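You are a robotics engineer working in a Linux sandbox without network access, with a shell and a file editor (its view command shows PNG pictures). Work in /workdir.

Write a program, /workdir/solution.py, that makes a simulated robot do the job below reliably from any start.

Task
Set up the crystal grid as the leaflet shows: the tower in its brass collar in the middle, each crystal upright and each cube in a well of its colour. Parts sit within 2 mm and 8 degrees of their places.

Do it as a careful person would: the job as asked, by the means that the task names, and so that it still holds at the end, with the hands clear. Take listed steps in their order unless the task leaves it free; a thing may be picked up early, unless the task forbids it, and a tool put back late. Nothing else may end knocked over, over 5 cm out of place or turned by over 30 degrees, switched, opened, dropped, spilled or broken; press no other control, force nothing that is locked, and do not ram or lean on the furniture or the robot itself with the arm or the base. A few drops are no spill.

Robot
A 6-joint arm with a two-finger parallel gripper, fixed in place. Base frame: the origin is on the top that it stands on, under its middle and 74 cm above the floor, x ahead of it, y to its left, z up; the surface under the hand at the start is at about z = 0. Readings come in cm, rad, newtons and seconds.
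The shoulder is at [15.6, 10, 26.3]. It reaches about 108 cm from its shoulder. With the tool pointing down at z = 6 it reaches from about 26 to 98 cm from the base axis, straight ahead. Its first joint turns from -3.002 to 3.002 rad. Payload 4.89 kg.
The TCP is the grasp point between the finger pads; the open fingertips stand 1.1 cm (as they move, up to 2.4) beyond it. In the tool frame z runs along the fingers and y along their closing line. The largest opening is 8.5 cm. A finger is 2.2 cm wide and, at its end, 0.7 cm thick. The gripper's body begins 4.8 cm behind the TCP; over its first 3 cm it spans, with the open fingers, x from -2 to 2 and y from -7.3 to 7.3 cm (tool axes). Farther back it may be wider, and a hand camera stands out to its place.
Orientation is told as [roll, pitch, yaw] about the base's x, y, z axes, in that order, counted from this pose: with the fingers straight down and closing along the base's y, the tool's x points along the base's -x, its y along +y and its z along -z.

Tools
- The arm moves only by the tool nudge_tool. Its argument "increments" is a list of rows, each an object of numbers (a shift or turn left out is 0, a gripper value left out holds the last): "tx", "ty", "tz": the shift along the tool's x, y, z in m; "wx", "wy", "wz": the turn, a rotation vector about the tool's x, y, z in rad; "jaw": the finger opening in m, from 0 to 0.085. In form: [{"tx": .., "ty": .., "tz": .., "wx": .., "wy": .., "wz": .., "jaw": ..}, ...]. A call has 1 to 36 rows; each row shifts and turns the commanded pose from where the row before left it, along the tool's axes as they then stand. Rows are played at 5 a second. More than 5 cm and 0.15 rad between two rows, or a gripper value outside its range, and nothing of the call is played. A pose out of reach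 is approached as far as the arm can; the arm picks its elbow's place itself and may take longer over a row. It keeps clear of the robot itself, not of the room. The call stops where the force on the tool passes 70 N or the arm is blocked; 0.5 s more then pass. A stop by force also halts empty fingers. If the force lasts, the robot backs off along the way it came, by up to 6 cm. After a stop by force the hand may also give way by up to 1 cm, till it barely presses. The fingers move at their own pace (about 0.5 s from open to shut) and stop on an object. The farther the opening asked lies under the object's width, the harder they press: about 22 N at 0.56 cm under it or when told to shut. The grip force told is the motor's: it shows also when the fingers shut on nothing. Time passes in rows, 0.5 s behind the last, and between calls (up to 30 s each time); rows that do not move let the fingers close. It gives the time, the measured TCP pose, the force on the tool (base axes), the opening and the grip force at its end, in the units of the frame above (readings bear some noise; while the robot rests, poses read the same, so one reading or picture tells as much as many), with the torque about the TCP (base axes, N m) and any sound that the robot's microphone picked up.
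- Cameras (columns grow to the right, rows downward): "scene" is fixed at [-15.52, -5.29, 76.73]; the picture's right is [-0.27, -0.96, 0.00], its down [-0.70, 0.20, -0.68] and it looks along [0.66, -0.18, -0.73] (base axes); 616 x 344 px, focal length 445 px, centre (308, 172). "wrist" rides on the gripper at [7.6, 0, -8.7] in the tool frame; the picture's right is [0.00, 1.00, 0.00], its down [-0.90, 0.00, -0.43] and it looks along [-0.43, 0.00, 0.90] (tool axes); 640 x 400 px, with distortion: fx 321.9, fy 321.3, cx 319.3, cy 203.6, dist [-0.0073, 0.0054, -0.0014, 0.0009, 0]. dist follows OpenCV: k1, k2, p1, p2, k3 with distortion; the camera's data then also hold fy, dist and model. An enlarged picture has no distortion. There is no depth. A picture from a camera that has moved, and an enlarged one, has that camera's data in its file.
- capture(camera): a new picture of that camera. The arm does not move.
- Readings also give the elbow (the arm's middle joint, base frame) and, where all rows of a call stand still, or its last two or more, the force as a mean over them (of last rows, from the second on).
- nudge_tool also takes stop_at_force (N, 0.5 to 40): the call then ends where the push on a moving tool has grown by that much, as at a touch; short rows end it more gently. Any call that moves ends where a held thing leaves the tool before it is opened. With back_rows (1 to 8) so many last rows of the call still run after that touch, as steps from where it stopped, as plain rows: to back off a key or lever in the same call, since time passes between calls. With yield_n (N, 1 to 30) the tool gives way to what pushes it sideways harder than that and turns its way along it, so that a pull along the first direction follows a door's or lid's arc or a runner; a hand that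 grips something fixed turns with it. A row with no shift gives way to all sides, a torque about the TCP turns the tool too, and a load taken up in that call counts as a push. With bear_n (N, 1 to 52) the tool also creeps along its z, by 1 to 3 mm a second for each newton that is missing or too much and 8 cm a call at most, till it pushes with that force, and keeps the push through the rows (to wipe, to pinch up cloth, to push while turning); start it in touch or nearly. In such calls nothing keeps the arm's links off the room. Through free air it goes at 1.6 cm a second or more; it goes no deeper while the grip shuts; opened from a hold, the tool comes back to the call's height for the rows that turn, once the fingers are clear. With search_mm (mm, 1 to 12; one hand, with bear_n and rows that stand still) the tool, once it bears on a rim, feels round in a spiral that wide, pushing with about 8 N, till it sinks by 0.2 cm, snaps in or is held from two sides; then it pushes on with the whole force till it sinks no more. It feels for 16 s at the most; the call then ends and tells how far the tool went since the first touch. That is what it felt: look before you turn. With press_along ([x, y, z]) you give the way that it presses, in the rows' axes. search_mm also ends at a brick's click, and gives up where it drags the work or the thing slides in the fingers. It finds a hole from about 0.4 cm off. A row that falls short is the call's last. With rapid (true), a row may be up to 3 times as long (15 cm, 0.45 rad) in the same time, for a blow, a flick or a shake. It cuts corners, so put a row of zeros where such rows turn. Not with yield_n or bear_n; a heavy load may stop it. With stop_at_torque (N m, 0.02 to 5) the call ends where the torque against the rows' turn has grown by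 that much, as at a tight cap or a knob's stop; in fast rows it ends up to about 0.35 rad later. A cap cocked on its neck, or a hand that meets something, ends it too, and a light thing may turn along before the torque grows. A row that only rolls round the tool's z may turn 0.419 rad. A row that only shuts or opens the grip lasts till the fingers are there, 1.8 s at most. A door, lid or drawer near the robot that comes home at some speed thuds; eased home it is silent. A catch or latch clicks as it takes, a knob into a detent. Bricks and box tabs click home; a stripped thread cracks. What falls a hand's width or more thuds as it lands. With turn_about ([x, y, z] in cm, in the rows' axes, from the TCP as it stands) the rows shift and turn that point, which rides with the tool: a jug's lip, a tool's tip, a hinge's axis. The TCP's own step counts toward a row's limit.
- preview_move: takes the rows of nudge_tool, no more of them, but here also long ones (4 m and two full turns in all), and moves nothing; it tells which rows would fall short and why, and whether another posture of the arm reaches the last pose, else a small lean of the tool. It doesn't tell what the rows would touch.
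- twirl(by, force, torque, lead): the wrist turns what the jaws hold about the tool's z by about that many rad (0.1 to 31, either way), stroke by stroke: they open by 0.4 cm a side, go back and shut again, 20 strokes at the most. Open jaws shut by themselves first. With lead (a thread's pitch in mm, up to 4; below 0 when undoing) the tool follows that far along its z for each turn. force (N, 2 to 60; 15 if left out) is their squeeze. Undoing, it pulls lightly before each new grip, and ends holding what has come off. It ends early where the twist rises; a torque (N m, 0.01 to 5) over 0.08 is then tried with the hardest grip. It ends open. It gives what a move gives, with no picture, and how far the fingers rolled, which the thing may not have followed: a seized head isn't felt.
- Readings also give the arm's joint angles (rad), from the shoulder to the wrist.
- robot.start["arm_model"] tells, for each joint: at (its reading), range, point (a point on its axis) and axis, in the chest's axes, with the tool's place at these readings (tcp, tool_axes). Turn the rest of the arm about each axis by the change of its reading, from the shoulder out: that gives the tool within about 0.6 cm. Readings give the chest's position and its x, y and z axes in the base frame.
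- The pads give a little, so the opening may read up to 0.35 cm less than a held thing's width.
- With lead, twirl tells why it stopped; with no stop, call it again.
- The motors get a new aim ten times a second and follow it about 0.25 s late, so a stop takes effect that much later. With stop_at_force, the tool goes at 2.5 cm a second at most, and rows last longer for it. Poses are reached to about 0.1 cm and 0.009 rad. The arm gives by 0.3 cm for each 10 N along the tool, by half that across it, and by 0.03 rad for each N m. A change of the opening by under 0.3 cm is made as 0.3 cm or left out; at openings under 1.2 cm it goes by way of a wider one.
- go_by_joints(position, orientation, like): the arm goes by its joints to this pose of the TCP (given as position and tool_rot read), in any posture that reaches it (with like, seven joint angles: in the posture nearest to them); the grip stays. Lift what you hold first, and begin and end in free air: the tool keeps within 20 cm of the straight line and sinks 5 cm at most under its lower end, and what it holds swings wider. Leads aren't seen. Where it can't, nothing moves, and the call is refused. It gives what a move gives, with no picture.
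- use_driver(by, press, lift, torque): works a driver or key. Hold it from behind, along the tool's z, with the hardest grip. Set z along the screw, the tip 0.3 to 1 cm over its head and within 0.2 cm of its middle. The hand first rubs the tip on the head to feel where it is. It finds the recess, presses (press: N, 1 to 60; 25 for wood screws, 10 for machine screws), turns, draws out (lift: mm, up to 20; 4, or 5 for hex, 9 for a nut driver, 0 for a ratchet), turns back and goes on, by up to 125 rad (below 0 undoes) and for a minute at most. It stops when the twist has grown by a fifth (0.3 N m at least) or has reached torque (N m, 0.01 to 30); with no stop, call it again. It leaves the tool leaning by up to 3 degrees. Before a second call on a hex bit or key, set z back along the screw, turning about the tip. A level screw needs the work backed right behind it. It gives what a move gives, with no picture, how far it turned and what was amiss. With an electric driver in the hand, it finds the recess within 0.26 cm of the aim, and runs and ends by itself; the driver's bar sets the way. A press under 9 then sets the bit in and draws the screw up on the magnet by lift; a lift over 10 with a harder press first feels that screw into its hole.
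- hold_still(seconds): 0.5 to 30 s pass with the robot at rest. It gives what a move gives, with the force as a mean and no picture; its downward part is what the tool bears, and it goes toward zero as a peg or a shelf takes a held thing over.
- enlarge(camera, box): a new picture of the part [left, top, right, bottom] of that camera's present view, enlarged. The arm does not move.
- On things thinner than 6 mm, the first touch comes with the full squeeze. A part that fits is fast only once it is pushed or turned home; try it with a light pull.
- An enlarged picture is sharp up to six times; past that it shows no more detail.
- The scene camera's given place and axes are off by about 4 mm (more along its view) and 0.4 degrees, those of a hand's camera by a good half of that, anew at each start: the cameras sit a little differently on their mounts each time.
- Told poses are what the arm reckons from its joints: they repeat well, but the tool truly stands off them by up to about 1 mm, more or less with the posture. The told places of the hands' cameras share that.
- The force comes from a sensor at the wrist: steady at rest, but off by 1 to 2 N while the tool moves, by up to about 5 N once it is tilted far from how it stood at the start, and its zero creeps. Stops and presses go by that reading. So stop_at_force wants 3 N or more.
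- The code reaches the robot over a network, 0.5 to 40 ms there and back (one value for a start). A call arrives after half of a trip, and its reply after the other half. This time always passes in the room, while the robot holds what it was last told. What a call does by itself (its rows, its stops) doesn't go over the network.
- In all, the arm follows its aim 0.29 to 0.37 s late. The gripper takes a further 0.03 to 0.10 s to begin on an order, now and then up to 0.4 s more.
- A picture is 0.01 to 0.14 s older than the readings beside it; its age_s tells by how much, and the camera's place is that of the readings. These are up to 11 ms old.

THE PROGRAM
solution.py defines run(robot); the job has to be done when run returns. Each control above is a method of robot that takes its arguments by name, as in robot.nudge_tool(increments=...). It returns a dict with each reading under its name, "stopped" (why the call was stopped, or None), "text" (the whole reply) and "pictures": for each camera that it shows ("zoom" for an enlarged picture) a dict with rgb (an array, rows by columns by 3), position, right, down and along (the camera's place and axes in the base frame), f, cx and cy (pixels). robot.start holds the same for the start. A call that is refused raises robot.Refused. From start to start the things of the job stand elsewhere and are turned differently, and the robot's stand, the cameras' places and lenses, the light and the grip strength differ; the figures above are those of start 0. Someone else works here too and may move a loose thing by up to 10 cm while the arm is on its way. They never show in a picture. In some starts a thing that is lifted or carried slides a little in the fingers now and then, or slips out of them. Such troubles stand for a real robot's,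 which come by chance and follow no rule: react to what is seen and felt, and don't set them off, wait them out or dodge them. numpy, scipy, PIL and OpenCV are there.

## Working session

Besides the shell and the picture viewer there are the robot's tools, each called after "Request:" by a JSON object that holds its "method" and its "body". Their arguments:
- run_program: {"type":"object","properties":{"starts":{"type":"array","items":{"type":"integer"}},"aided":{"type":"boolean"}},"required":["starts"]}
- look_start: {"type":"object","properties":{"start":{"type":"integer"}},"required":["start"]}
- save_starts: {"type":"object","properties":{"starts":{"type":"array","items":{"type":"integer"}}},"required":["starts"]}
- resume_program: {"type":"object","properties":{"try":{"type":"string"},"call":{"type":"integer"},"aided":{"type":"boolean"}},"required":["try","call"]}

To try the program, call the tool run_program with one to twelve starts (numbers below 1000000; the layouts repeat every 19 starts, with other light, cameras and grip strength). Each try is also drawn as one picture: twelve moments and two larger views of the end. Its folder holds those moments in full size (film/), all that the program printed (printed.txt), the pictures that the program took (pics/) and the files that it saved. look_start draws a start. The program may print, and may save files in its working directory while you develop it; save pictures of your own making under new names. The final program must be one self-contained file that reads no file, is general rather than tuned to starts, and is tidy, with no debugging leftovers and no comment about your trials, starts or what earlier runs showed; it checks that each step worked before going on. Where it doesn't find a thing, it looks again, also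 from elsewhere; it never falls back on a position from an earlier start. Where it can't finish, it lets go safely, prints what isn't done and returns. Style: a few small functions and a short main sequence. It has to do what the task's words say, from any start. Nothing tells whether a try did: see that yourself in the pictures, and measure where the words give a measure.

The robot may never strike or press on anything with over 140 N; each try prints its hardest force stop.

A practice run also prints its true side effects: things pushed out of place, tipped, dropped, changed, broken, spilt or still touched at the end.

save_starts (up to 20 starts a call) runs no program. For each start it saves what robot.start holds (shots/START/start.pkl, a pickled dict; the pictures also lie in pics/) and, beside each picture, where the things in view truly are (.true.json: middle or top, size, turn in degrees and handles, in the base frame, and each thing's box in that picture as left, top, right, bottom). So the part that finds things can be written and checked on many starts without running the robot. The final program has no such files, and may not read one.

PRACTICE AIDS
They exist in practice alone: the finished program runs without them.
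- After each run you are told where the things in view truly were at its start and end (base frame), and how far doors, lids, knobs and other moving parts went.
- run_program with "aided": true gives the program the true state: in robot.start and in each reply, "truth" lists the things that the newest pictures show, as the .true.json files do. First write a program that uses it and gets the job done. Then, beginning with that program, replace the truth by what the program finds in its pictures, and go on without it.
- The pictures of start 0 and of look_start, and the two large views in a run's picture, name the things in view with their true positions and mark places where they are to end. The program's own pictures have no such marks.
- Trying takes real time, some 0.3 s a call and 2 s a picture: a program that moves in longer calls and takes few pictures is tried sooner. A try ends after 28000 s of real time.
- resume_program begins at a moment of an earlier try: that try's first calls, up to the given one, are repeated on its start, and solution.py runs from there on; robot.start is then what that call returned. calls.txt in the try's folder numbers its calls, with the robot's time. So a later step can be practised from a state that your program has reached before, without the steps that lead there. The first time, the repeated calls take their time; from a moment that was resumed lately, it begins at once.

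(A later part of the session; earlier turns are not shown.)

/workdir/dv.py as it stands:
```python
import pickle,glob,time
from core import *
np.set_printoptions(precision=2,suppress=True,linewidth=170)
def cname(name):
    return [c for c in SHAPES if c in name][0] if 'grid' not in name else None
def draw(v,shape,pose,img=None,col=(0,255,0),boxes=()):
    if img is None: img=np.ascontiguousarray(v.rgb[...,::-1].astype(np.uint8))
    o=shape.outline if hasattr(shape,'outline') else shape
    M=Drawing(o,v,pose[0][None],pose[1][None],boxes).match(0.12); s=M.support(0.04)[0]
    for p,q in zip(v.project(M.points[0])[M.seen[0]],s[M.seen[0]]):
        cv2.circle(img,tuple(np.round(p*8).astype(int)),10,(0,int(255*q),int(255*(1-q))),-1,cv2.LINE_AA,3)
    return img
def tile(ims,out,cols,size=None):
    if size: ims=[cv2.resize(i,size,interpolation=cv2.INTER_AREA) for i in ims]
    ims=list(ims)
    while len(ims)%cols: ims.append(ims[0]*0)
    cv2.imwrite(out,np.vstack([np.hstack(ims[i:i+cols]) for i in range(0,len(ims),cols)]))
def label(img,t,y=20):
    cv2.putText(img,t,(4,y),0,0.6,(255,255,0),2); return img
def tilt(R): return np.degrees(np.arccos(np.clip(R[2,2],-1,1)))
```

```bash
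cd /workdir && cat src/20_view.py src/30_plate.py
```

```text
# ---------------------------------------------------------------- pictures

class View:
    """A picture and its camera. mount is the camera's own error: a shift and a turn in its axes."""

    def __init__(self, picture, mount=np.zeros(6)):
        self.rgb = np.asarray(picture['rgb'], np.float32)
        self.f, self.centre = picture['f'], np.array([picture['cx'], picture['cy']])
        self.size = np.array(self.rgb.shape[1::-1])
        axes = Rotation.from_matrix(np.column_stack([picture[k] for k in ('right', 'down', 'along')])).as_matrix()
        self.told = np.array(picture['position'], float), axes
        self.blurred = {}
        self.set_mount(mount)

    def set_mount(self, mount):
        self.eye, self.axes = compose(self.told, (mount[:3], turn(mount[3:])))

    def project(self, points):
        local = (points - self.eye) @ self.axes
        return self.centre + self.f * local[..., :2] / np.maximum(local[..., 2:], 1e-3)

    def shows(self, points, margin=3):
        pixels = self.project(points)
        return np.all((pixels > margin) & (pixels < self.size - margin), axis=-1)

    def at_height(self, pixels, z):
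        """Where the rays through these pixels come down to height z."""
        flat = (pixels - self.centre) / self.f
        rays = flat @ self.axes[:, :2].T + self.axes[:, 2]
        return self.eye + rays * (z - self.eye[2]) / np.minimum(rays[..., 2:], -1e-3)

    def scale(self, point):
        """Pixels to the cm at this point."""
        return self.f / max((point - self.eye) @ self.axes[:, 2], 1.0)

    def colours(self, points, blur=0.7):
        """The picture's colours at these points, smoothed by about blur pixels."""
        level = max(round(2 * np.log2(blur)), -1)
        if level not in self.blurred:
            self.blurred[level] = cv2.GaussianBlur(self.rgb, (0, 0), 2 ** (level / 2))
        pixels = self.project(points).astype(np.float32).reshape(-1, 2)
        sheet = np.resize(pixels, (len(pixels) // 1000 + 1, 1000, 2))
        found = cv2.remap(self.blurred[level], sheet, None, cv2.INTER_LINEAR, borderMode=cv2.BORDER_REPLICATE)
        return found.reshape(-1, 3)[:len(pixels)].reshape(points.shape)


def tint(rgb):
    """A colour without its brightness: its redness and blueness over its green, on a log scale."""
    logs = np.log(np.asarray(rgb, np.float32) + 6)
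    return logs[..., ::2] - logs[..., 1:2]


def behind(boxes, eye, points):
    """Which points a box (pose, half sizes) hides from the eye."""
    hidden = np.zeros(points.shape[:-1], bool)
    for pose, half in boxes:
        start = to_local(pose, eye)
        way = to_local(pose, points) - start + 1e-9
        first, second = (-half - start) / way, (half - start) / way
        enter, leave = np.minimum(first, second).max(-1), np.maximum(first, second).min(-1)
        hidden |= (enter < leave) & (enter > 0) & (enter < 1)
    return hidden


def contrast(change, brightness):
    """The size of a change of colour against the brightness there; a change of hue counts extra."""
    change = change / (brightness + 15)
    grey = change.mean(-1, keepdims=True)
    return np.sqrt(grey[..., 0] ** 2 + 2 * np.sum((change - grey) ** 2, -1))


class Drawing:
    """An outline as a view would show it, in each of several poses."""

    def __init__(self, outline, view, places, turns, boxes=()):
        back = turns.transpose(0, 2, 1)
        self.view, self.points = view, places[:, None] + outline.points @ back
        sight = unit(view.eye - self.points)
        facing = [np.sum((normals @ back) * sight, -1) > 0.02 for normals in (outline.left, outline.right)]
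        across = np.cross(outline.along @ back, sight)
        self.rim = facing[0] != facing[1]
        self.seen = (self.rim | facing[0] & outline.sharp) & view.shows(self.points)
        self.seen &= ~behind(boxes, view.eye, self.points)
        self.length = outline.length * np.linalg.norm(across, axis=-1) * self.seen
        self.across = unit(across)

    def match(self, reach):
        """Looks across the outline for the nearest clear edge within reach (cm); sets offset and strength."""
        self.offset, self.strength = np.zeros((2,) + self.seen.shape)
        if not self.seen.any():
            return self
        step, steps = reach / 4, np.arange(-5, 6)
        line = self.points[self.seen][:, None] + self.across[self.seen][:, None] * (steps * step)[:, None]
        colours = self.view.colours(line, 0.6 * step * self.view.scale(self.points[0, 0]))
        slope = contrast(colours[:, 2:] - colours[:, :-2], colours.mean((1, 2), keepdims=True))
        low, top, high = slope[:, :-2], slope[:, 1:-1], slope[:, 2:]
        peak = (top >= low) & (top > high)
        merit = peak * top / (top + 0.1) * np.exp(-(steps[2:-2] / 4) ** 2)
        best = np.arange(len(line)), merit.argmax(1)
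        low, top, high = low[best], top[best], high[best]
        fraction = np.clip((high - low) / (2 * np.maximum(2 * top - low - high, 1e-6)), -0.5, 0.5)
        self.offset[self.seen] = (best[1] - 3 + fraction) * step
        self.strength[self.seen] = peak[best] * top ** 2 / (top ** 2 + 0.04 ** 2)
        return self

    def support(self, tolerance):
        """From 0 to 1 for each point: how clearly the picture has an edge just there."""
        return self.strength * np.exp(-0.5 * (self.offset / tolerance) ** 2)


def fit_outline(outline, view, places, turns, reaches, slack=(5, 5, 5, 2, 2, 2), axes=np.eye(3), boxes=()):
    """Slides poses till the outline lies on the pictures' edges.

    slack is how far each may be off to begin with, in shift and turn along the given axes."""
    frame = np.kron(np.eye(2), axes)
    prior = frame @ np.diag(1 / np.square(slack)) @ frame.T
    first_places, first_turns = places, turns
    for reach in reaches:
        moved = np.hstack([places - first_places,
                           Rotation.from_matrix(turns @ first_turns.transpose(0, 2, 1)).as_rotvec()])
        drawing = Drawing(outline, view, places, turns, boxes).match(reach)
        weight = drawing.support(0.6 * reach) * drawing.length * (0.5 + 0.5 * drawing.rim) / (0.5 * reach) ** 2
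        effect = np.concatenate([drawing.across, np.cross(drawing.points - places[:, None], drawing.across)], -1)
        weighted = (effect * weight[..., None]).transpose(0, 2, 1)
        normal = weighted @ effect + prior + np.eye(6) * 0.02 / reach ** 2
        step = np.linalg.solve(normal, weighted @ drawing.offset[..., None] - (moved @ prior)[..., None])[..., 0]
        places, turns = places + step[:, :3], turn(step[:, 3:]) @ turns
    return places, turns


# ---------------------------------------------------------------- the plate

TINTS = {'brass': (0.27, -0.75), 'white': (0.12, -0.16), 'purple': (0.65, 0.8), 'pink': (0.54, 0.08),
         'red': (1.25, -0.23), 'orange': (0.7, -1.18), 'yellow': (0.21, -1.38), 'green': (-0.68, -0.67),
         'teal': (-0.82, -0.1), 'blue': (-0.28, 0.65)}


def search_plate(view, middle, span, cell=0.4):
    """The level pose near middle where the picture best shows the coloured rings, and how well (0 to 1)."""
    steps = np.arange(-span, span, cell)
    grid = np.stack(np.broadcast_arrays(middle[0] + steps, middle[1] + steps[:, None], PLATE_TOP), -1)
    tints = tint(view.colours(grid))
    shown = view.shows(grid)
    likeness = {}
    for colour in {well.colour for well in RINGED[1:]}:
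        ideal = np.array(TINTS[colour], np.float32)
        cast = tints - np.float32([0.1, -0.1])
        alike = (unit(cast) @ unit(ideal - np.float32([0.1, -0.1])) > 0.9) & (np.linalg.norm(cast, axis=-1) > 0.25)
        alike = (alike & shown).astype(np.float32)
        near, far = (cv2.blur(alike, (round(size / cell) | 1,) * 2) for size in (4, 9))
        likeness[colour] = np.clip(near - far, 0, 0.15) / 0.15
    pad, best = round(PLATE_RADIUS / cell), (-1, None)
    likeness = {colour: np.pad(image, pad) for colour, image in likeness.items()}
    for yaw in np.arange(0, 360, 4) * DEG:
        total = 0
        for well in RINGED[1:]:
            i, j = pad + np.round((turn(Z * yaw) @ well.pose[0])[1::-1] / cell).astype(int)
            total = total + likeness[well.colour][i:i + len(steps), j:j + len(steps)]
        total = cv2.GaussianBlur(total, (0, 0), 1.5)
        spot = np.unravel_index(total.argmax(), total.shape)
        if total[spot] > best[0]:
            best = total[spot], (grid[spot], turn(Z * yaw))
    return best[1], best[0] / len(RINGED[1:])


def fit_plate(view, pose, boxes=(), reaches=(0.3, 0.2, 0.15, 0.1), slack=(1, 1, 0.3, 0.004, 0.004, 0.1)):
    """The plate's pose by the borders of its rings, and the share of them that the picture bears out."""
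    places, turns = fit_outline(RINGS, view, pose[0][None], pose[1][None], reaches, slack, boxes=boxes)
    match = Drawing(RINGS, view, places, turns, boxes).match(0.15)
    return (places[0], turns[0]), np.sum(match.support(0.05) * match.length) / (match.length.sum() + 5)


def lock_on_plate(view, rough, boxes=()):
    """Like fit_plate, from a pose that may be off by a cm or so."""
    starts = [(rough[0] + (dx, dy, 0), turn(Z * yaw) @ rough[1]) for dx, dy, yaw in
              itertools.product((0, -0.6, 0.6), (0, -0.6, 0.6), (0, -0.06, 0.06))]
    places, turns = fit_outline(RINGS, view, *map(np.array, zip(*starts)), (0.5, 0.4, 0.3, 0.2),
                                (1, 1, 0.1, 0.004, 0.004, 0.1), boxes=boxes)
    match = Drawing(RINGS, view, places, turns, boxes).match(0.2)
    best = np.sum(match.support(0.08) * match.length, 1).argmax()
    return fit_plate(view, (places[best], turns[best]), boxes)


def calibrate(views, poses):
    """The hand camera's mounting error and the plate's pose, from the plate as fitted in several views."""
    matches = [Drawing(RINGS, view, pose[0][None], pose[1][None]).match(0.12) for view, pose in zip(views, poses)]
    found = []
    for view, match in zip(views, matches):
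        good = match.support(0.05)[0] > 0.5
        targets = match.points[0] + match.across[0] * match.offset[0][:, None]
        found.append((RINGS.points[good], to_local((view.eye, view.axes), targets[good]), match.across[0][good] @ view.axes))

    def plate(x):
        return np.array([x[0], x[1], PLATE_TOP]), turn(Z * x[2]) @ turn(Z * yaw_of(poses[0][1]))

    def misfit(x):
        errors = [0.05 * x[3:6] / 0.25, 0.05 * x[6:] / 0.004]
        for view, (points, targets, across) in zip(views, found):
            view.set_mount(x[3:])
            local = to_local((view.eye, view.axes), to_world(plate(x), points))
            errors.append(np.sum((local - targets * local[:, 2:] / targets[:, 2:]) * across, 1))
        return np.concatenate(errors)

    x = least_squares(misfit, np.r_[poses[0][0][:2], np.zeros(7)], loss='soft_l1', f_scale=0.05).x
    misfit(x)
    return x[3:], plate(x)


def yaw_of(rotation):
    return np.arctan2(rotation[1, 0], rotation[0, 0])
```

```bash
cd /workdir && cat src/40_parts.py src/50_world.py src/60_arm.py
```

```text
# ---------------------------------------------------------------- the parts

class Ground:
    """The table, the board on it and the plate on that."""

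    def __init__(self, plate):
        self.board = self.plate = plate
        foot = compose(plate, (np.array([0, 14.1, -PLATE_TOP]), turn(X * -0.505)))
        self.fixtures = STAND + [box((-21.3, 21.3), (0, 16), (0, 30.6), foot)]

    def height(self, points, margin=0.0):
        """The height of the ground under these points, with board and plate grown by margin."""
        on_board = np.all(np.abs(to_local(self.board, points)[..., :2]) < BOARD_HALF + margin, -1)
        on_plate = np.linalg.norm((points - self.plate[0])[..., :2], axis=-1) < PLATE_RADIUS + margin
        return np.maximum(on_board * BOARD_TOP, on_plate * PLATE_TOP)

    def settle(self, shape, eye, places, turns):
        """Slides a part along the line of sight till it rests on the ground."""
        for _ in range(3):
            points = places[:, None] + shape.outline.points @ turns.transpose(0, 2, 1)
            gap = np.min(points[..., 2] - self.height(points, -0.25), 1)
            places = places + (places - eye) * (gap / np.maximum(eye[2] - places[:, 2], 1))[:, None]
        return places


def flats(shape):
    """The outward normals of the faces that a part can rest on."""
    sides = [] if shape.round else [heading(k * 2 * np.pi / shape.sides) for k in range(shape.sides)]
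    return np.array([-Z] + [Z] * (shape.height < 3) + sides)


def levelled(shape, turns):
    """Each turn made level on its lowest face, and by how much it leant."""
    normals = flats(shape) @ turns.transpose(0, 2, 1)
    lowest = normals[np.arange(len(turns)), normals[..., 2].argmin(1)]
    lean = np.arccos(np.clip(-lowest[:, 2], -1, 1))
    return turn(unit(np.cross(lowest, -Z)) * lean[:, None]) @ turns, lean


def likely_turns(shape):
    """Ways in which a part may lie about, close enough together for a fit to find the rest."""
    def spun(ways, step, whole=360):
        return [turn(Z * yaw) @ way for yaw in np.arange(0, whole, step) * DEG for way in ways]

    upright = spun([np.eye(3)], 6, 360 / shape.sides)
    if shape is CUBE:
        return upright + spun([turn(X * 0.3), turn(X * 0.55), turn(X * 0.75), turn((X + Y) * 0.3), turn((X + Y) * 0.55)], 12)
    if shape is COLLAR:
        return upright + spun([turn(X * lean) @ way for lean in (0.27, 1.57) for way in upright[::3]], 30)
    lying = turn(Y * np.pi / 2)
    return upright + spun([lying], 6) + spun([turn(Y * 1.3), turn(Y * 1.8), lying @ turn(Z * np.pi / 6)], 12)


def edge_maps(view, shrink):
    """The shrunk picture's edges, sorted by the direction across them into eight maps."""
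    small = cv2.GaussianBlur(cv2.resize(view.rgb, None, fx=shrink, fy=shrink, interpolation=cv2.INTER_AREA), (0, 0), 0.6)
    dy, dx = np.gradient(small, axis=(0, 1))
    brightness = small.mean(-1, keepdims=True)
    slopes = np.array([contrast(dx * np.cos(a) + dy * np.sin(a), brightness) for a in np.arange(8) * np.pi / 8], np.float32)
    clear = np.maximum(slopes - 2 * np.roll(slopes, 4, axis=0), 0)
    clear = [np.maximum(image - 0.7 * cv2.blur(image, (9, 9)), 0) for image in clear]
    return np.array([cv2.GaussianBlur(cv2.dilate(image / (image + 0.025), np.ones((2, 2))), (0, 0), 0.6) for image in clear])


def edge_weights(drawing):
    """What a point adds to the evidence for a pose when it lies on an edge, and what it costs anyway."""
    return drawing.length * np.where(drawing.rim, 1, 0.7), drawing.length * np.where(drawing.rim, 0.45, 0.18)


def search_part(shape, view, places, turns, span, boxes=()):
    """Shifts each pose across the picture, by up to span, to where it best matches the edges. Best first."""
    shrink = 12 / view.scale(places[0])
    reach = round(12 * span)
    maps = np.pad(edge_maps(view, shrink), ((0, 0), (reach, reach + 1), (reach, reach + 1)))
    windows = np.lib.stride_tricks.sliding_window_view(maps, (2 * reach + 1,) * 2, axis=(1, 2))
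    drawing = Drawing(shape.outline, view, places, turns, boxes)
    pixels = view.project(drawing.points)
    normal = view.project(drawing.points + 0.1 * drawing.across) - pixels
    bins = np.round(np.arctan2(normal[..., 1], normal[..., 0]) * 8 / np.pi).astype(int) % 8
    cells = np.round((pixels + 0.5) * shrink).astype(int)
    gain, cost = edge_weights(drawing)
    scores, shifted = [], []
    for i, seen in enumerate(drawing.seen):
        total = np.tensordot(gain[i, seen].astype(np.float32), windows[bins[i, seen], cells[i, seen, 1], cells[i, seen, 0]], 1)
        spot = np.unravel_index(total.argmax(), total.shape)
        scores.append(total[spot] - 0.6 * cost[i].sum())
        shifted.append(view.at_height(view.project(places[i]) + (np.array(spot[::-1]) - reach) / shrink, places[i, 2]))
    order = np.argsort(scores)[::-1]
    return np.array(shifted)[order], turns[order]


def rate(shape, view, places, turns, boxes=()):
    """For each pose: the evidence for it (cm of edge), and the share of its rim that the picture bears out."""
    drawing = Drawing(shape.outline, view, places, turns, boxes).match(0.12)
    support, rim = drawing.support(0.04), drawing.length * drawing.rim
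    gain, cost = edge_weights(drawing)
    return np.sum(gain * support - cost, 1), np.sum(rim * support, 1) / (rim.sum(1) + 0.5)


FINE = (0.25, 0.2, 0.15, 0.12, 0.1, 0.08)


def fit_loose_part(shape, view, pixel, ground, boxes=()):
    """The pose of a part that rests on the ground near this pixel, with its evidence and its borne-out share."""
    turns = np.array(likely_turns(shape))
    places = ground.settle(shape, view.eye, np.tile(view.at_height(pixel, 2.0), (len(turns), 1)), turns)
    places, turns = search_part(shape, view, places, turns, 0.6 + 0.4 * shape.radius, boxes)
    level = levelled(shape, turns)[1] < 0.01
    keep = np.r_[np.flatnonzero(level)[:5], np.flatnonzero(~level)[:6]]
    places, turns = ground.settle(shape, view.eye, places[keep], turns[keep]), turns[keep]
    free = fit_outline(shape.outline, view, places, turns, (0.3,) + FINE, (1, 1, 0.5, 0.3, 0.3, 0.3), boxes=boxes)
    places, turns = np.concatenate([places, free[0]]), levelled(shape, np.concatenate([turns, free[1]]))[0]
    if shape is CUBE:
        ways = np.array([np.eye(3), turn(X * np.pi / 2), turn(Y * np.pi / 2)])
        best = np.argsort(-rate(shape, view, *free, boxes)[0])[:3]
        free = np.repeat(free[0][best], 3, 0), (free[1][best][:, None] @ ways).reshape(-1, 3, 3)
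        best = np.r_[:2, best + len(keep)]
        places, turns = np.repeat(places[best], 3, 0), (turns[best][:, None] @ ways).reshape(-1, 3, 3)
    fits = []
    for (places, turns), tilt, doubt in ((places, turns), 0.005, 0), (free, 0.3, 2.5):
        places = ground.settle(shape, view.eye, places, turns)
        sunk = 0.8 if ground.height(places[0]) == PLATE_TOP else 0.1
        places, turns = fit_outline(shape.outline, view, places, turns, FINE, (1, 1, sunk, tilt, tilt, 0.3), boxes=boxes)
        evidence, share = rate(shape, view, places, turns, boxes)
        fits += zip(evidence - doubt, share, zip(places, turns))
    evidence, share, pose = max(fits, key=lambda fit: fit[0])
    return pose, evidence, share


def best_fit(shape, view, starts, slack, axes=np.eye(3), boxes=()):
    """Fits a part from each of a few likely poses, the likeliest first; gives the best as fit_loose_part does."""
    places, turns = fit_outline(shape.outline, view, *map(np.array, zip(*starts)), FINE, slack, axes, boxes)
    evidence, share = rate(shape, view, places, turns, boxes)
    best = np.argmax(evidence - 0.3 * (np.arange(len(starts)) > 0))
    return (places[best], turns[best]), evidence[best], share[best]


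def gap_to_segment(points, a, b):
    share = np.clip((points - a) @ (b - a) / ((b - a) @ (b - a)), 0, 1)
    return np.linalg.norm(points - a - share[..., None] * (b - a), axis=-1)


NEUTRAL, BOARD_TINT, TABLE_TINT = np.array([(0.02, -0.03), (0.27, -0.38), (0.42, -0.56)])
COLOURS = list(TINTS)


def shades(colour):
    """The tints that a glossy part of this colour takes as it mirrors more or less of the lamp and the wood."""
    def light(of):
        rgb = np.exp([of[0], 0, of[1]]) ** 2.2
        return rgb / rgb.max()

    amounts = np.r_[0, np.geomspace(0.004, 4, 30)]
    own = [light(np.array(TINTS[colour]) * depth) for depth in (0.9, 1, 1.1, 1.25)]
    mirrored = [light(NEUTRAL), light(BOARD_TINT), light(TABLE_TINT), light((NEUTRAL + BOARD_TINT) / 2)]
    logs = np.log([a + amount * b for a in own for b in mirrored for amount in amounts]) / 2.2
    return cKDTree(logs[:, ::2] - logs[:, 1:2])


SHADES = {colour: shades(colour) for colour in COLOURS}


def name_tints(tints):
    """For each tint the number of its colour."""
    gaps = [SHADES[colour].query(tints)[0] + 0.02 * np.linalg.norm(tints - TINTS[colour], axis=-1) for colour in COLOURS]
    return np.where(gap_to_segment(tints, NEUTRAL, TABLE_TINT) < 0.1, COLOURS.index('white'), np.argmin(gaps, axis=0))


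def colour_of(shape, view, pose, cast):
    """Which of its shape's colours a fitted part has; None if that is not plain."""
    if shape is COLLAR:
        return 'brass'
    corners = shape.corners * 0.93
    spots = np.vstack([(corners[:, None] * k + corners * (1 - k)).reshape(-1, 3) for k in (0.7, 0.9)])
    rgb = view.colours(to_world(pose, spots), 1.0)
    tints = tint(rgb[rgb.max(1) < 235]) - cast
    if len(tints) < 20:
        return None
    if shape is TOWER:
        return 'white' if np.median(gap_to_segment(tints, NEUTRAL, 0.8 * BOARD_TINT)) < 0.08 else None
    vivid = gap_to_segment(tints, NEUTRAL, TABLE_TINT)
    telling = tints[vivid > max(0.5 * np.percentile(vivid, 90), 0.08)]
    if len(telling) < 8:
        return None
    gaps = sorted((np.mean(SHADES[colour].query(telling)[0]), colour) for colour in COLOURS if SHAPES[colour] is shape)
    best, second = gaps[0][0], gaps[1][0] if len(gaps) > 1 else 1
    return gaps[0][1] if best < 0.12 and second > 1.5 * best + 0.02 else None


def silhouette(view, points, grow=0.0):
    """A mask of the picture within the hull of these points, grown by so many cm."""
    mask = np.zeros(view.rgb.shape[:2], np.uint8)
    hull = cv2.convexHull(np.clip(view.project(points), -5000, 5000).round().astype(np.int32))
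    cv2.fillConvexPoly(mask, hull, 1)
    if grow:
        cv2.polylines(mask, [hull], True, 1, min(round(2 * grow * view.scale(points[0])) + 1, 50))
    return mask > 0


def foreground(view, ground, boxes, cast):
    """Masks of where the work area is in plain sight, and of what there is neither wood nor print."""
    coarse = np.stack(np.meshgrid(np.arange(2, view.size[0], 4), np.arange(2, view.size[1] + 2, 4)), -1)
    spots = view.at_height(coarse, 0.1)
    local = to_local(ground.board, spots)
    plain = (np.abs(local[..., 0]) < 60) & (np.abs(local[..., 1] + 7) < 39) & ~behind(boxes, view.eye, spots)
    plain &= np.linalg.norm(spots - view.eye, axis=-1) < 65

    def enlarged(mask):
        return cv2.resize(mask.astype(np.uint8), None, fx=4, fy=4, interpolation=cv2.INTER_NEAREST)[:view.size[1]] > 0

    plain = enlarged(cv2.erode(plain.astype(np.uint8), np.ones((3, 3))))
    rgb = cv2.GaussianBlur(view.rgb, (0, 0), 1.0)
    tints, bright = tint(rgb) - cast, rgb.max(-1)
    filled = np.where(plain, bright, np.median(bright[plain]) if plain.any() else 0)
    usual = cv2.medianBlur(filled.astype(np.uint8), 101).astype(np.float32)
    odd = (gap_to_segment(tints, 0.9 * BOARD_TINT, TABLE_TINT) > 0.13) & (bright > 25)
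    vivid = gap_to_segment(tints, NEUTRAL, TABLE_TINT)
    odd &= (vivid > 0.16) | (bright > 0.75 * usual)
    odd |= bright > np.minimum(1.9 * usual, 248)
    disc = np.vstack([polygon(32, PLATE_RADIUS, z) for z in (0, BOARD_TOP - PLATE_TOP)])
    on_plate = silhouette(view, to_world(ground.plate, disc), 0.2)
    if (on_plate & plain).any():
        odd &= ~on_plate | (vivid > 0.26) & (bright > 35) | (bright > 2 * np.median(bright[on_plate & plain]) + 20)
        for well in RINGED:
            outer, inner = (to_world(ground.plate, ring(well, share)) for share in (1.6, -0.6))
            odd &= ~silhouette(view, outer) | silhouette(view, inner)
    return plain, odd & plain, tints


def blobs(view, mask, tints):
    """(colour, pixel) of each patch of one colour in the mask that is big enough for a part, largest first."""
    mask = cv2.morphologyEx(mask.astype(np.uint8), cv2.MORPH_OPEN, np.ones((4, 4))) > 0
    names = np.full(mask.shape, -1)
    names[mask] = name_tints(tints[mask])
    found = []
    for number, colour in enumerate(COLOURS):
        patches = cv2.morphologyEx((names == number).astype(np.uint8), cv2.MORPH_CLOSE, np.ones((5, 5)))
        _, _, stats, middles = cv2.connectedComponentsWithStats(patches)
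        for stat, middle in zip(stats[1:], middles[1:]):
            area = stat[4] / view.scale(view.at_height(middle, 2.0)) ** 2
            if 0.8 < area < 70:
                found.append((area, colour, middle))
    return [(colour, middle) for _, colour, middle in sorted(found, key=lambda blob: -blob[0])]


# ---------------------------------------------------------------- what stands where

class Part:
    def __init__(self, colour, pose):
        self.colour, self.shape, self.pose = colour, SHAPES[colour], pose
        self.well = None
        self.failures = 0

    def box(self):
        return self.pose, self.shape.half

    def corners(self):
        return to_world(self.pose, self.shape.corners)


class World:
    def __init__(self, plate):
        self.ground = Ground(plate)
        self.parts = []

    def loose(self, colours=COLOURS):
        return [part for part in self.parts if part.well is None and part.colour in colours]

    def seated_in(self, well):
        return next((part for part in self.parts if part.well is well), None)

    def missing(self):
        """The colours of which a part is not accounted for."""
        have = [part.colour for part in self.parts]
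        return {colour for colour in COLOURS if have.count(colour) < STOCK[colour]}

    def add(self, new, just_seen=()):
        """Takes in a part that was seen; it replaces one in the same place, or one of its colour too many."""
        def distance(part):
            return np.linalg.norm(part.pose[0] - new.pose[0])

        stale = [part for part in self.parts if distance(part) < 1.5]
        alike = [part for part in self.parts if part.colour == new.colour and part not in stale]
        if len(alike) >= STOCK[new.colour]:
            stale.append(min(alike, key=lambda part: (part in just_seen, part.well is not None, distance(part))))
        new.failures = max([part.failures for part in stale], default=0)
        self.parts = [part for part in self.parts if part not in stale] + [new]

    def seat(self, well):
        """The pose of a part that sits in this well."""
        place, rotation = compose(self.ground.plate, well.pose)
        collar = self.seated_in(WELLS[0])
        if well.colour == 'white' and collar:
            place, rotation = np.r_[collar.pose[0][:2], place[2]], turn(Z * yaw_of(collar.pose[1]))
        return place + Z * (SHAPES[well.colour].height / 2 - well.depth), rotation

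    def clearance(self, tools, opening, but=None, load=None):
        """The least room round the hand and wrist, and round a load (shape, pose in the hand), in these tool poses."""
        places, turns = map(np.array, zip(*tools))
        back = turns.transpose(0, 2, 1)
        own, boxes = hand_points(opening), hand_boxes(opening)
        fingers = own[:, 2] > fingertip(opening) - 2
        if load:
            own, boxes = np.vstack([own, to_world(load[1], load[0].corners)]), boxes + [(load[1], load[0].half)]
        points = places[:, None] + own @ back
        above = points[..., 2] - self.ground.height(points, 0.2)
        if not load:
            above[:, fingers] += 0.8
        joints = np.array([Posture(tool).joints for tool in tools])
        gaps = [above.min() - 0.1, gap_to_boxes(self.ground.fixtures, points).min() - 0.5,
                gap_to_boxes(self.ground.fixtures[:1] + self.ground.fixtures[3:], joints).min() - 7,
                joints[..., 2].min() - 9, 33 - to_local(self.ground.board, points)[..., 1].max(),
                30 - to_local(self.ground.board, joints)[..., 1].max()]
        others = [to_world(part.pose, part.shape.skin) for part in self.parts if part is not but]
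        if others:
            local = ((np.vstack(others) - places[:, None]) @ turns).reshape(-1, 3)
            near = local[np.all(np.abs(local - (2, 0, -4)) < (10, 9.5, 15), axis=1)]
            gaps.append(gap_to_boxes(boxes, near).min(initial=2))
        return min(gaps)


def yaw_and_lean(rotation):
    """A tool's turn as a yaw and, before it, a lean (rotation vector) from pointing down."""
    quaternion = Rotation.from_matrix(rotation @ DOWN).as_quat()
    yaw = 2 * np.arctan2(quaternion[2], quaternion[3])
    return yaw, Rotation.from_matrix(turn(Z * -yaw) @ rotation @ DOWN).as_rotvec()


def way_over(start, goal, outermost, level, curved):
    """Tool poses up from start, across with the outermost points at level or higher, and down to goal."""
    (yaw, lean), (goal_yaw, goal_lean) = yaw_and_lean(start[1]), yaw_and_lean(goal[1])
    first, last = Posture(start), Posture(goal)
    wanted = (last.pan - last.roll) - (first.pan - first.roll)
    spin = wanted + (goal_yaw - yaw - wanted + np.pi) % (2 * np.pi) - np.pi
    shift = goal[0] - start[0]
    count = int(max(np.linalg.norm(shift) / 4.5, np.hypot(spin, np.linalg.norm(goal_lean - lean)) / 0.14)) + 1
    ends = [complex(*(pose[0] - SHOULDER)[:2]) for pose in (start, goal)]
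    across = []
    for share in np.linspace(0, 1, count + 1):
        rotation = turn(Z * (yaw + share * spin)) @ turn(lean + share * (goal_lean - lean)) @ DOWN
        place = start[0] + share * shift
        if curved:
            spot = ends[0] * (ends[1] / ends[0]) ** share
            place[:2] = SHOULDER[:2] + (spot.real, spot.imag)
        place[2] = max(place[2], level - (outermost @ rotation[2]).min())
        across.append((place, rotation))
    return straight(start, across[0])[:-1] + across + straight(across[-1], goal)


def straight(start, goal, step=4.5):
    """Tool poses from start (not itself) to goal, no more than a row apart."""
    twist = Rotation.from_matrix(start[1].T @ goal[1]).as_rotvec()
    count = int(np.ceil(max(np.linalg.norm(goal[0] - start[0]) / step, np.linalg.norm(twist) / 0.145) - 1e-6))
    return [(start[0] + (goal[0] - start[0]) * k / count, start[1] @ turn(twist * k / count)) for k in range(1, count + 1)]


def routes(world, start, goal, opening, load=None):
    """Clear ways from one tool pose to another, the lowest first."""
    outermost = hand_points(opening)
    if load:
        outermost = np.vstack([outermost, to_world(load[1], load[0].corners)])
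    lowest = 8.5 if world.seated_in(WELLS[1]) else 11.5
    for level, curved in itertools.product((lowest, 14, 21, 30), (False, True)):
        way = way_over(start, goal, outermost, level, curved)
        flying = [pose for pose in way if min(np.linalg.norm((pose[0] - end[0])[:2]) + 9 * angle_between(pose[1], end[1])
                                              for end in (start, goal)) > 0.01]
        if not all(Posture(pose).possible() for pose in way[1:]):
            continue
        ends = min(world.clearance([pose], opening, load=load) for pose in (start, goal))
        if flying and world.clearance(flying, opening, load=load) < np.clip(ends, 0.5, 1.2):
            continue
        if world.clearance(way, opening) > min(0.2, world.clearance([start], opening) - 0.1):
            yield way


# ---------------------------------------------------------------- moving

class Trouble(Exception):
    """A step did not work out; what is known of the parts has to be checked before going on."""


class Arm:
    """Moves the tool by poses in the base frame. aim is the pose last commanded, tool the one measured."""

    def __init__(self, robot):
        self.robot = robot
        self.read(robot.start)
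        self.aim, self.opening = self.tool, 8.5

    def read(self, reply):
        self.tool = np.array(reply['position'], float), Rotation.from_euler('xyz', reply['tool_rot']).as_matrix() @ DOWN
        self.width, self.force = reply['grip_width'], np.array(reply['ft_force'], float)

    def rows(self, poses):
        steps = [compose(inverse(a), b) for a, b in zip([self.aim] + poses, poses)]
        return [dict(zip(('tx', 'ty', 'tz', 'wx', 'wy', 'wz'),
                         np.r_[shift / 100, Rotation.from_matrix(twist).as_rotvec()].tolist())) for shift, twist in steps]

    def can_follow(self, poses):
        stride = len(poses) // 36 + 1
        try:
            reply = self.robot.preview_move(increments=self.rows(poses[::-stride][::-1]))
        except self.robot.Refused:
            return False
        return 'fall short' not in reply['text']

    def follow(self, poses, step=4.9, opening=None, **guard):
        """Goes through the poses. Tells whether it got to the last, without a stop."""
        poses = [pose for a, b in zip([self.aim] + poses, poses) for pose in straight(a, b, step)]
        poses += poses[-1:] or [self.aim]
        stopped = False
        while poses and not stopped:
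            rows = self.rows(poses[:36])
            if opening is not None:
                rows[0]['jaw'], self.opening = opening / 100, opening
            reply = self.robot.nudge_tool(increments=rows, **guard)
            self.read(reply)
            self.aim, poses, stopped = poses[:36][-1], poses[36:], bool(reply['stopped'])
        if not stopped and self.is_off(0.2):
            self.read(self.robot.hold_still(seconds=0.5))
        if stopped or self.is_off(0.8):
            self.aim = self.tool
            return False
        if not guard:
            drift = Rotation.from_matrix(self.aim[1].T @ self.tool[1]).as_rotvec()
            self.aim = self.aim[0] + 0.5 * (self.tool[0] - self.aim[0]), self.aim[1] @ turn(0.3 * drift)
        return True

    def is_off(self, by):
        return np.linalg.norm(self.tool[0] - self.aim[0]) + 5 * angle_between(self.tool[1], self.aim[1]) > by

    def grip(self, opening):
        self.opening = opening
        self.read(self.robot.nudge_tool(increments=[{'jaw': opening / 100}, {'tz': 0.0}]))


def raised(pose, by):
    return pose[0] + Z * by, pose[1]


def backed(tool, by):
    return tool[0] - tool[1][:, 2] * by, tool[1]
```

```bash
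cd /workdir && cat src/70_plan.py src/90_dev.py t_plan.py
```

```text
# ---------------------------------------------------------------- choosing grasps

HOVER = 9.0
TILTS = np.array([0, 12, -12, 24, -24, 35, -35, 45, -45, 55, -55]) * DEG
LYING_TILTS = np.array([90, -90, 70, -70, 110, -110, 128, -128]) * DEG


def symmetries(shape):
    """The turns after which a part is as good as before."""
    ups = [np.eye(3)]
    if shape is CUBE:
        ups += [turn(X * np.pi)]
    return [up @ turn(Z * k * 2 * np.pi / shape.sides) for up in ups for k in range(shape.sides)]


def grasp(shape, tilt, skew, foot):
    """The tool in a part's frame: tilted about its closing line, that line skewed from a flat's normal,
    and the fingers ending foot above the part's base."""
    rotation = turn(Z * (skew - np.pi / 2)) @ DOWN @ turn(Y * tilt)
    middle = Z * (foot + 0.8 * max(np.cos(tilt), 0) + 1.1 * abs(np.sin(tilt)) - shape.height / 2)
    return middle - rotation[:, 2] * (fingertip(shape.width) - 0.8), rotation


def crowding(gap):
    return 4 * max(1.2 - gap, 0) ** 2


class Pick:
    """One way to take a part. facing is which of its like poses it is taken for; hold is the tool in that frame."""

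    def __init__(self, world, part, facing, hold, width):
        self.part, self.facing, self.hold, self.width = part, facing, hold, width
        self.cost = np.inf
        tool = self.tool()
        steep = -tool[1][2, 2]
        if steep < 0.55 or (tool[1] @ CAMERA_AXIS)[2] > -0.45:
            return
        tips = to_world(tool, np.array([(x, y, fingertip(width)) for x in (-1.1, 1.1) for y in (-width / 2, width / 2)]))
        short = max(np.max(0.22 + world.ground.height(tips, 0.15) - tips[:, 2]), 0) / steep
        self.hold = backed(hold, short)
        tool = self.tool()
        if short > (1.1 if part.shape.height > 3 else 0.4) or not all(Posture(backed(tool, by)).possible(0.5) for by in (0, HOVER)):
            return
        way = [backed(tool, by) for by in (0, 2, 4.5, HOVER)]
        lifted = world.clearance([raised(tool, by) for by in (0, 2, 5)], width, but=part)
        for room in (1.6, 0.9):
            gap = min(world.clearance(way, width + room, but=part), lifted)
            cost = crowding(gap) + 2.5 * np.arccos(min(steep, 1)) + 0.7 * (room < 1) + short
            if gap > 0.15 and cost < self.cost:
                self.cost, self.opening = cost, width + room
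            if gap > 0.6:
                break

    def tool(self):
        return compose(compose(self.part.pose, (np.zeros(3), self.facing)), self.hold)


def placing_cost(world, part, tool):
    """How awkward it is to set a part down and let go with the tool there; infinite where it can't be done."""
    if tool[1][2, 2] > -0.55 or not all(Posture(pose).possible(0.5) for pose in (tool, raised(tool, 9), backed(tool, 6))):
        return np.inf
    way = [tool, raised(tool, 2), raised(tool, 5), backed(tool, 3), backed(tool, 6)]
    gap = world.clearance(way, part.shape.width + 1, but=part)
    return crowding(gap) + 2.5 * np.arccos(min(-tool[1][2, 2], 1)) if gap > 0.2 else np.inf


def picks(world, part, tilts, skews, foot):
    shape = part.shape
    found = [Pick(world, part, facing, grasp(shape, tilt, skew, foot), shape.width / (1 if shape.round else np.cos(skew)))
             for tilt in tilts for skew in skews for facing in symmetries(shape)]
    return [pick for pick in found if pick.cost < np.inf]


def swing(a, b):
    """The cost of the time that the hand takes to turn from one pose to another."""
    return 0.25 * abs(Posture(a).roll - Posture(b).roll)


class Plan:
    """Take a part and bring it to goal, which is its seat in well, or a free spot if there is no well."""

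    def __init__(self, cost, pick, goal, well=None):
        self.cost, self.pick, self.goal, self.well = cost, pick, goal, well


def plans_for_wells(world, part, wells, tool):
    """Ways to bring a part straight into one of the wells."""
    shape, plans = part.shape, []
    skews = np.array([0, 20, 40]) * DEG if shape.round else [0]
    foot = 3.0 if shape is TOWER else wells[0].depth + 0.25
    for tilts in TILTS[:1], TILTS[1:5], TILTS[5:]:
        costs = {}
        for pick in picks(world, part, tilts, skews, foot):
            for well, k in itertools.product(wells, range(shape.sides)):
                goal = compose(world.seat(well), (np.zeros(3), turn(Z * k * 2 * np.pi / shape.sides)))
                place = compose(goal, pick.hold)
                key = well, k, pick.hold[1].tobytes()
                if key not in costs:
                    costs[key] = placing_cost(world, part, place)
                cost = pick.cost + costs[key] + swing(tool, pick.tool()) + swing(pick.tool(), place)
                plans += [Plan(cost, pick, goal, well)] * bool(cost < np.inf)
        if plans and min(plan.cost for plan in plans) < 3:
            break
    return plans


def free_spots(world, part, away=0.0):
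    """Level places with room round them, well within reach; the handiest first."""
    ground = world.ground
    grid = np.array([(x, y, 0.0) for x in np.arange(-32, 33, 2) for y in np.arange(-30, 9, 2)])
    spots = to_world(ground.board, grid) * (1, 1, 0)
    room = 1.5 + part.shape.radius
    good = (ground.height(spots, room) == ground.height(spots, -room)) & (gap_to_boxes(STAND, spots) > 14)
    good &= np.linalg.norm((spots - ground.plate[0])[:, :2], axis=1) > PLATE_RADIUS + room + 2
    good &= np.abs(np.linalg.norm(spots - SHOULDER * X, axis=1) - 56) < 22
    distance = np.linalg.norm((spots - part.pose[0])[:, :2], axis=1)
    nearest = np.min([np.linalg.norm((spots - other.pose[0])[:, :2], axis=1) for other in world.parts if other is not part]
                     + [np.full(len(spots), 14.0)], axis=0)
    good &= (nearest > 5 + room) & (distance >= away)
    order = np.argsort(np.where(good, 0.25 * distance - nearest, np.inf))[:good.sum()]
    chosen = []
    for spot in spots[order]:
        if len(chosen) < 4 and all(np.linalg.norm((spot - other)[:2]) > 7 for other in chosen):
            chosen.append(spot + Z * ground.height(spot))
    return chosen


def goals_on(spot, shape, rotation):
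    """Poses of a part that rests on a spot, in this attitude but facing any way."""
    level = levelled(shape, rotation[None])[0][0]
    place = spot - Z * (shape.corners @ level[2]).min()
    return [(place, turn(Z * yaw) @ level) for yaw in np.arange(0, 360, 30) * DEG]


def plans_for_spots(world, part, tool, upright, away=0.0):
    """Ways to stand a part on a free spot, or else to lay it there as it lies, its top end toward the robot."""
    shape, plans = part.shape, []
    skews = np.array([0, 30]) * DEG if shape.sides == 6 else [0]
    foot = max(0.4, shape.height / 2 - (2.2 if upright else 1.6))
    options = sorted(picks(world, part, TILTS if upright else np.r_[TILTS, LYING_TILTS], skews, foot), key=lambda pick: pick.cost)
    for rank, spot in enumerate(free_spots(world, part, away)):
        for pick in options[:4]:
            for goal in goals_on(spot, shape, np.eye(3) if upright else part.pose[1] @ pick.facing):
                place = compose(goal, pick.hold)
                cost = pick.cost + placing_cost(world, part, place) + swing(tool, pick.tool()) + swing(pick.tool(), place)
                cost += 0.3 * rank + 2 * goal[1][:, 2] @ unit(spot * (1, 1, 0))
                plans += [Plan(cost, pick, goal)] * bool(cost < np.inf)
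        if len(plans) > 10:
            break
    return plans


def plans_for(world, parts, wells, tool):
    """Ways to get on with filling these wells, the most direct first."""
    def cheapest(plans, limit=np.inf):
        return sorted((plan for plan in plans if plan.cost < limit), key=lambda plan: plan.cost)[:12]

    parts = sorted(parts, key=lambda part: (part.failures, np.linalg.norm(part.pose[0] - world.ground.plate[0])))
    awkward = []
    for part in parts:
        plans = plans_for_wells(world, part, [well for well in wells if well.colour == part.colour], tool)
        awkward += plans
        yield from cheapest(plans, 4)
    for part in parts:
        if abs(part.pose[1][2, 2]) < 0.7:
            yield from cheapest(plans_for_spots(world, part, tool, True))
    yield from cheapest(awkward)
    for upright, part in itertools.product((True, False), parts):
        yield from cheapest(plans_for_spots(world, part, tool, upright, away=6))
    for part in parts:
        for other in sorted(world.loose(), key=lambda other: np.linalg.norm(other.pose[0] - part.pose[0]))[1:4]:
            for upright in True, False:
                yield from cheapest(plans_for_spots(world, other, tool, upright, away=12))


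# ---- dev logging
import time as _t, pickle as _p, functools as _f, traceback as _tb
np.set_printoptions(precision=2, suppress=True, linewidth=200)
_S = dict(clock=0, log=[], pics=[], t0=_t.time())
def _log(*a):
    _S['log'].append('%6.1f ' % _S['clock'] + ' '.join(str(x) for x in a))
def _ps(p):
    return '%s y%.0f t%.0f' % (p[0].round(2), yaw_of(p[1]) / DEG, np.arccos(np.clip(abs(p[1][2, 2]), 0, 1)) / DEG)
def _wrap(name, after=None, before=None, owner=None):
    fn = getattr(owner, name) if owner else globals()[name]
    @_f.wraps(fn)
    def w(*a, **k):
        b = before(*a, **k) if before else None
        r = fn(*a, **k)
        if after: after(r, b, *a, **k)
        return r
    setattr(owner, name, w) if owner else globals().__setitem__(name, w)
def _read(r, b, arm, reply):
    _S['clock'] = reply['clock']; _S['reply'] = reply
    if reply.get('stopped'): _log('   STOP', reply['stopped'][:110], arm.tool[0], 'F', arm.force, 'w', arm.width)
_wrap('read', _read, owner=Arm)
def _follow(r, b, arm, poses, step=4.9, opening=None, **g):
    if g or not r: _log('   follow', r, g, 'err', arm.tool[0] - poses[-1][0], 'F', arm.force - b, 'w', arm.width)
_wrap('follow', _follow, lambda arm, *a, **k: arm.force, owner=Arm)
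_wrap('can_follow', lambda r, b, arm, poses: r or _log('   preview no', poses[-1][0]), owner=Arm)
def _pic(r, b, job, corners=None):
    _S['view'] = r
    _S['pics'].append(dict(clock=_S['clock'], jpg=cv2.imencode('.jpg', r.rgb[..., ::-1].astype(np.uint8), [1, 95])[1], told=r.told, f=r.f, centre=r.centre, mount=job.mount, tool=job.arm.tool, width=job.arm.width, load=job.load and (job.load[0].height, job.load[1]), cast=job.cast,
        plate=job.world and job.world.ground.plate, board=job.world and job.world.ground.board, parts=job.world and [(p.colour, p.pose, p.well and WELLS.index(p.well)) for p in job.world.parts]))
def _n(): return '#%d' % (len(_S['pics']) - 1)
_wrap('picture', _pic, owner=Job)
def _bf(r, b, *a, **k): _S['fit'] = r
_wrap('best_fit', _bf)
_wrap('fit_loose_part', lambda r, b, sh, *a: _S.setdefault('fits', []).append('%.1f:%.0f/%.2f' % (sh.height, r[1], r[2])))
_wrap('identify', lambda r, b, job, view, point, hint, boxes: _log('   id', _n(), hint, point.round(1), '->', r and r.colour, r and _ps(r.pose), *_S.pop('fits')))
_wrap('scan', lambda r, b, job, anew=None: _log('  scan', b, 'missing', job.world.missing() or ''), lambda *a: '#%d' % len(_S['pics']))
_wrap('look_at', lambda r, b, job, point, *a: _log('  look_at', point.round(), r, _ps(job.arm.tool)))
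_wrap('measure_plate', lambda r, b, job: _log('plate', _ps(job.world.ground.plate), 'mount', job.mount[:3], job.mount[3:] * 100, 'cast', job.cast))
_wrap('fit_plate', lambda r, b, *a, **k: _S.__setitem__('ps', r[1]))
_wrap('follow_plate', lambda r, b, job, view: _log('   plate', _n(), r, job.world.ground.plate[0] - b[0], '%.3f sh %.2f' % (angle_between(b[1], job.world.ground.plate[1]), _S['ps'])), lambda job, view: job.world.ground.plate)
_wrap('look_in_hand', lambda r, b, job, view: _log('   hand', _n(), r, job.load[1][0] - b[0], Rotation.from_matrix(job.load[1][1] @ b[1].T).as_rotvec() / DEG, 'ev %.1f sh %.2f' % _S['fit'][1:], 'w', job.arm.width), lambda job, view: job.load[1])
def _cs(r, b, job, view, well):
    d = compose(inverse(b), _S['fit'][0]) if r is not None else None
    _log('   seat', _n(), well.colour, r, *([] if r is None else [d[0], Rotation.from_matrix(d[1]).as_rotvec() / DEG, 'ev %.1f sh %.2f' % _S['fit'][1:]]))
_wrap('check_seat', _cs, lambda job, view, well: job.world.seat(well))
_wrap('carry_out', None, lambda job, plan: _log('PLAN', plan.pick.part.colour, _ps(plan.pick.part.pose), 'well' if plan.well else 'SPOT', plan.goal[0].round(1), 'cost %.1f/%.1f' % (plan.cost, plan.pick.cost), 'pick', _ps(plan.pick.tool()), 'place', _ps(compose(plan.goal, plan.pick.hold)), 'open', plan.pick.opening))
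_wrap('take', lambda r, b, job, plan: _log('  took', r.colour, 'w', job.arm.width))
_wrap('insert', lambda r, b, job, plan: _log('  insert', r))
_wrap('recover', None, lambda job, t: _log('TROUBLE', t))
_run = run
def run(robot):
    try:
        _run(robot)
    except BaseException:
        _log(_tb.format_exc()); print(_tb.format_exc()[-600:])
    finally:
        open('log.txt', 'w').write('\n'.join(_S['log']) + '\n'); _p.dump(_S['pics'], open('pics.pkl', 'wb'))
        print('sim %.0f real %.0f cpu %.0f pics %d troubles %d spots %d' % (_S['clock'], _t.time() - _S['t0'], _t.process_time(), len(_S['pics']), sum('TROUBLE' in l for l in _S['log']), sum('SPOT' in l for l in _S['log'])))
from dv import *
import sys
POS=pickle.load(open('poses.pkl','rb')); C=pickle.load(open('calib.pkl','rb'))
class FA:
    width=8.5
    def can_follow(s,p): return True
class J: pass
for f,(m,P) in C.items():
    L=pickle.load(open(f,'rb')); W=World(P)
    for e in L:
        if e['tag']=='near':
            t=e['target']; c=cname(t['name']); v=View(e['pic'],m); W.add(Part(c,fit_loose_part(SHAPES[c],v,v.project(np.array(t['centre'])),W.ground)[0]))
    j=J(); j.world=W; j.arm=FA(); j.arm.aim=(P[0]+Z*20,DOWN); out=[]; t0=time.time()
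    for step in WELLS[:1], WELLS[1:2], WELLS[2:8], WELLS[8:]:
        for _ in range(12):
            empty=[w for w in step if not W.seated_in(w)]
            if not empty: break
            pl=next((p for p in plans_for(W,W.loose([w.colour for w in empty]),empty,j.arm.aim) if feasible(j,p)),None)
            if pl is None: out.append('NOPLAN '+str([w.colour for w in empty])); break
            pt=pl.pick.part; place=compose(pl.goal,pl.pick.hold); ti=180-tilt(pl.pick.tool()[1])
            if pl.cost>2.5 or not pl.well: out.append('%s%s %.1f t%.0f/%.0f'%(pt.colour,'' if pl.well else ' SPOT',pl.cost,ti,180-tilt(place[1])))
            pt.pose=pl.goal; pt.well=pl.well; j.arm.aim=backed(place,HOVER); j.arm.width=pt.shape.width+1
    print(f[9:-8],'%.0fs'%(time.time()-t0),out)
```

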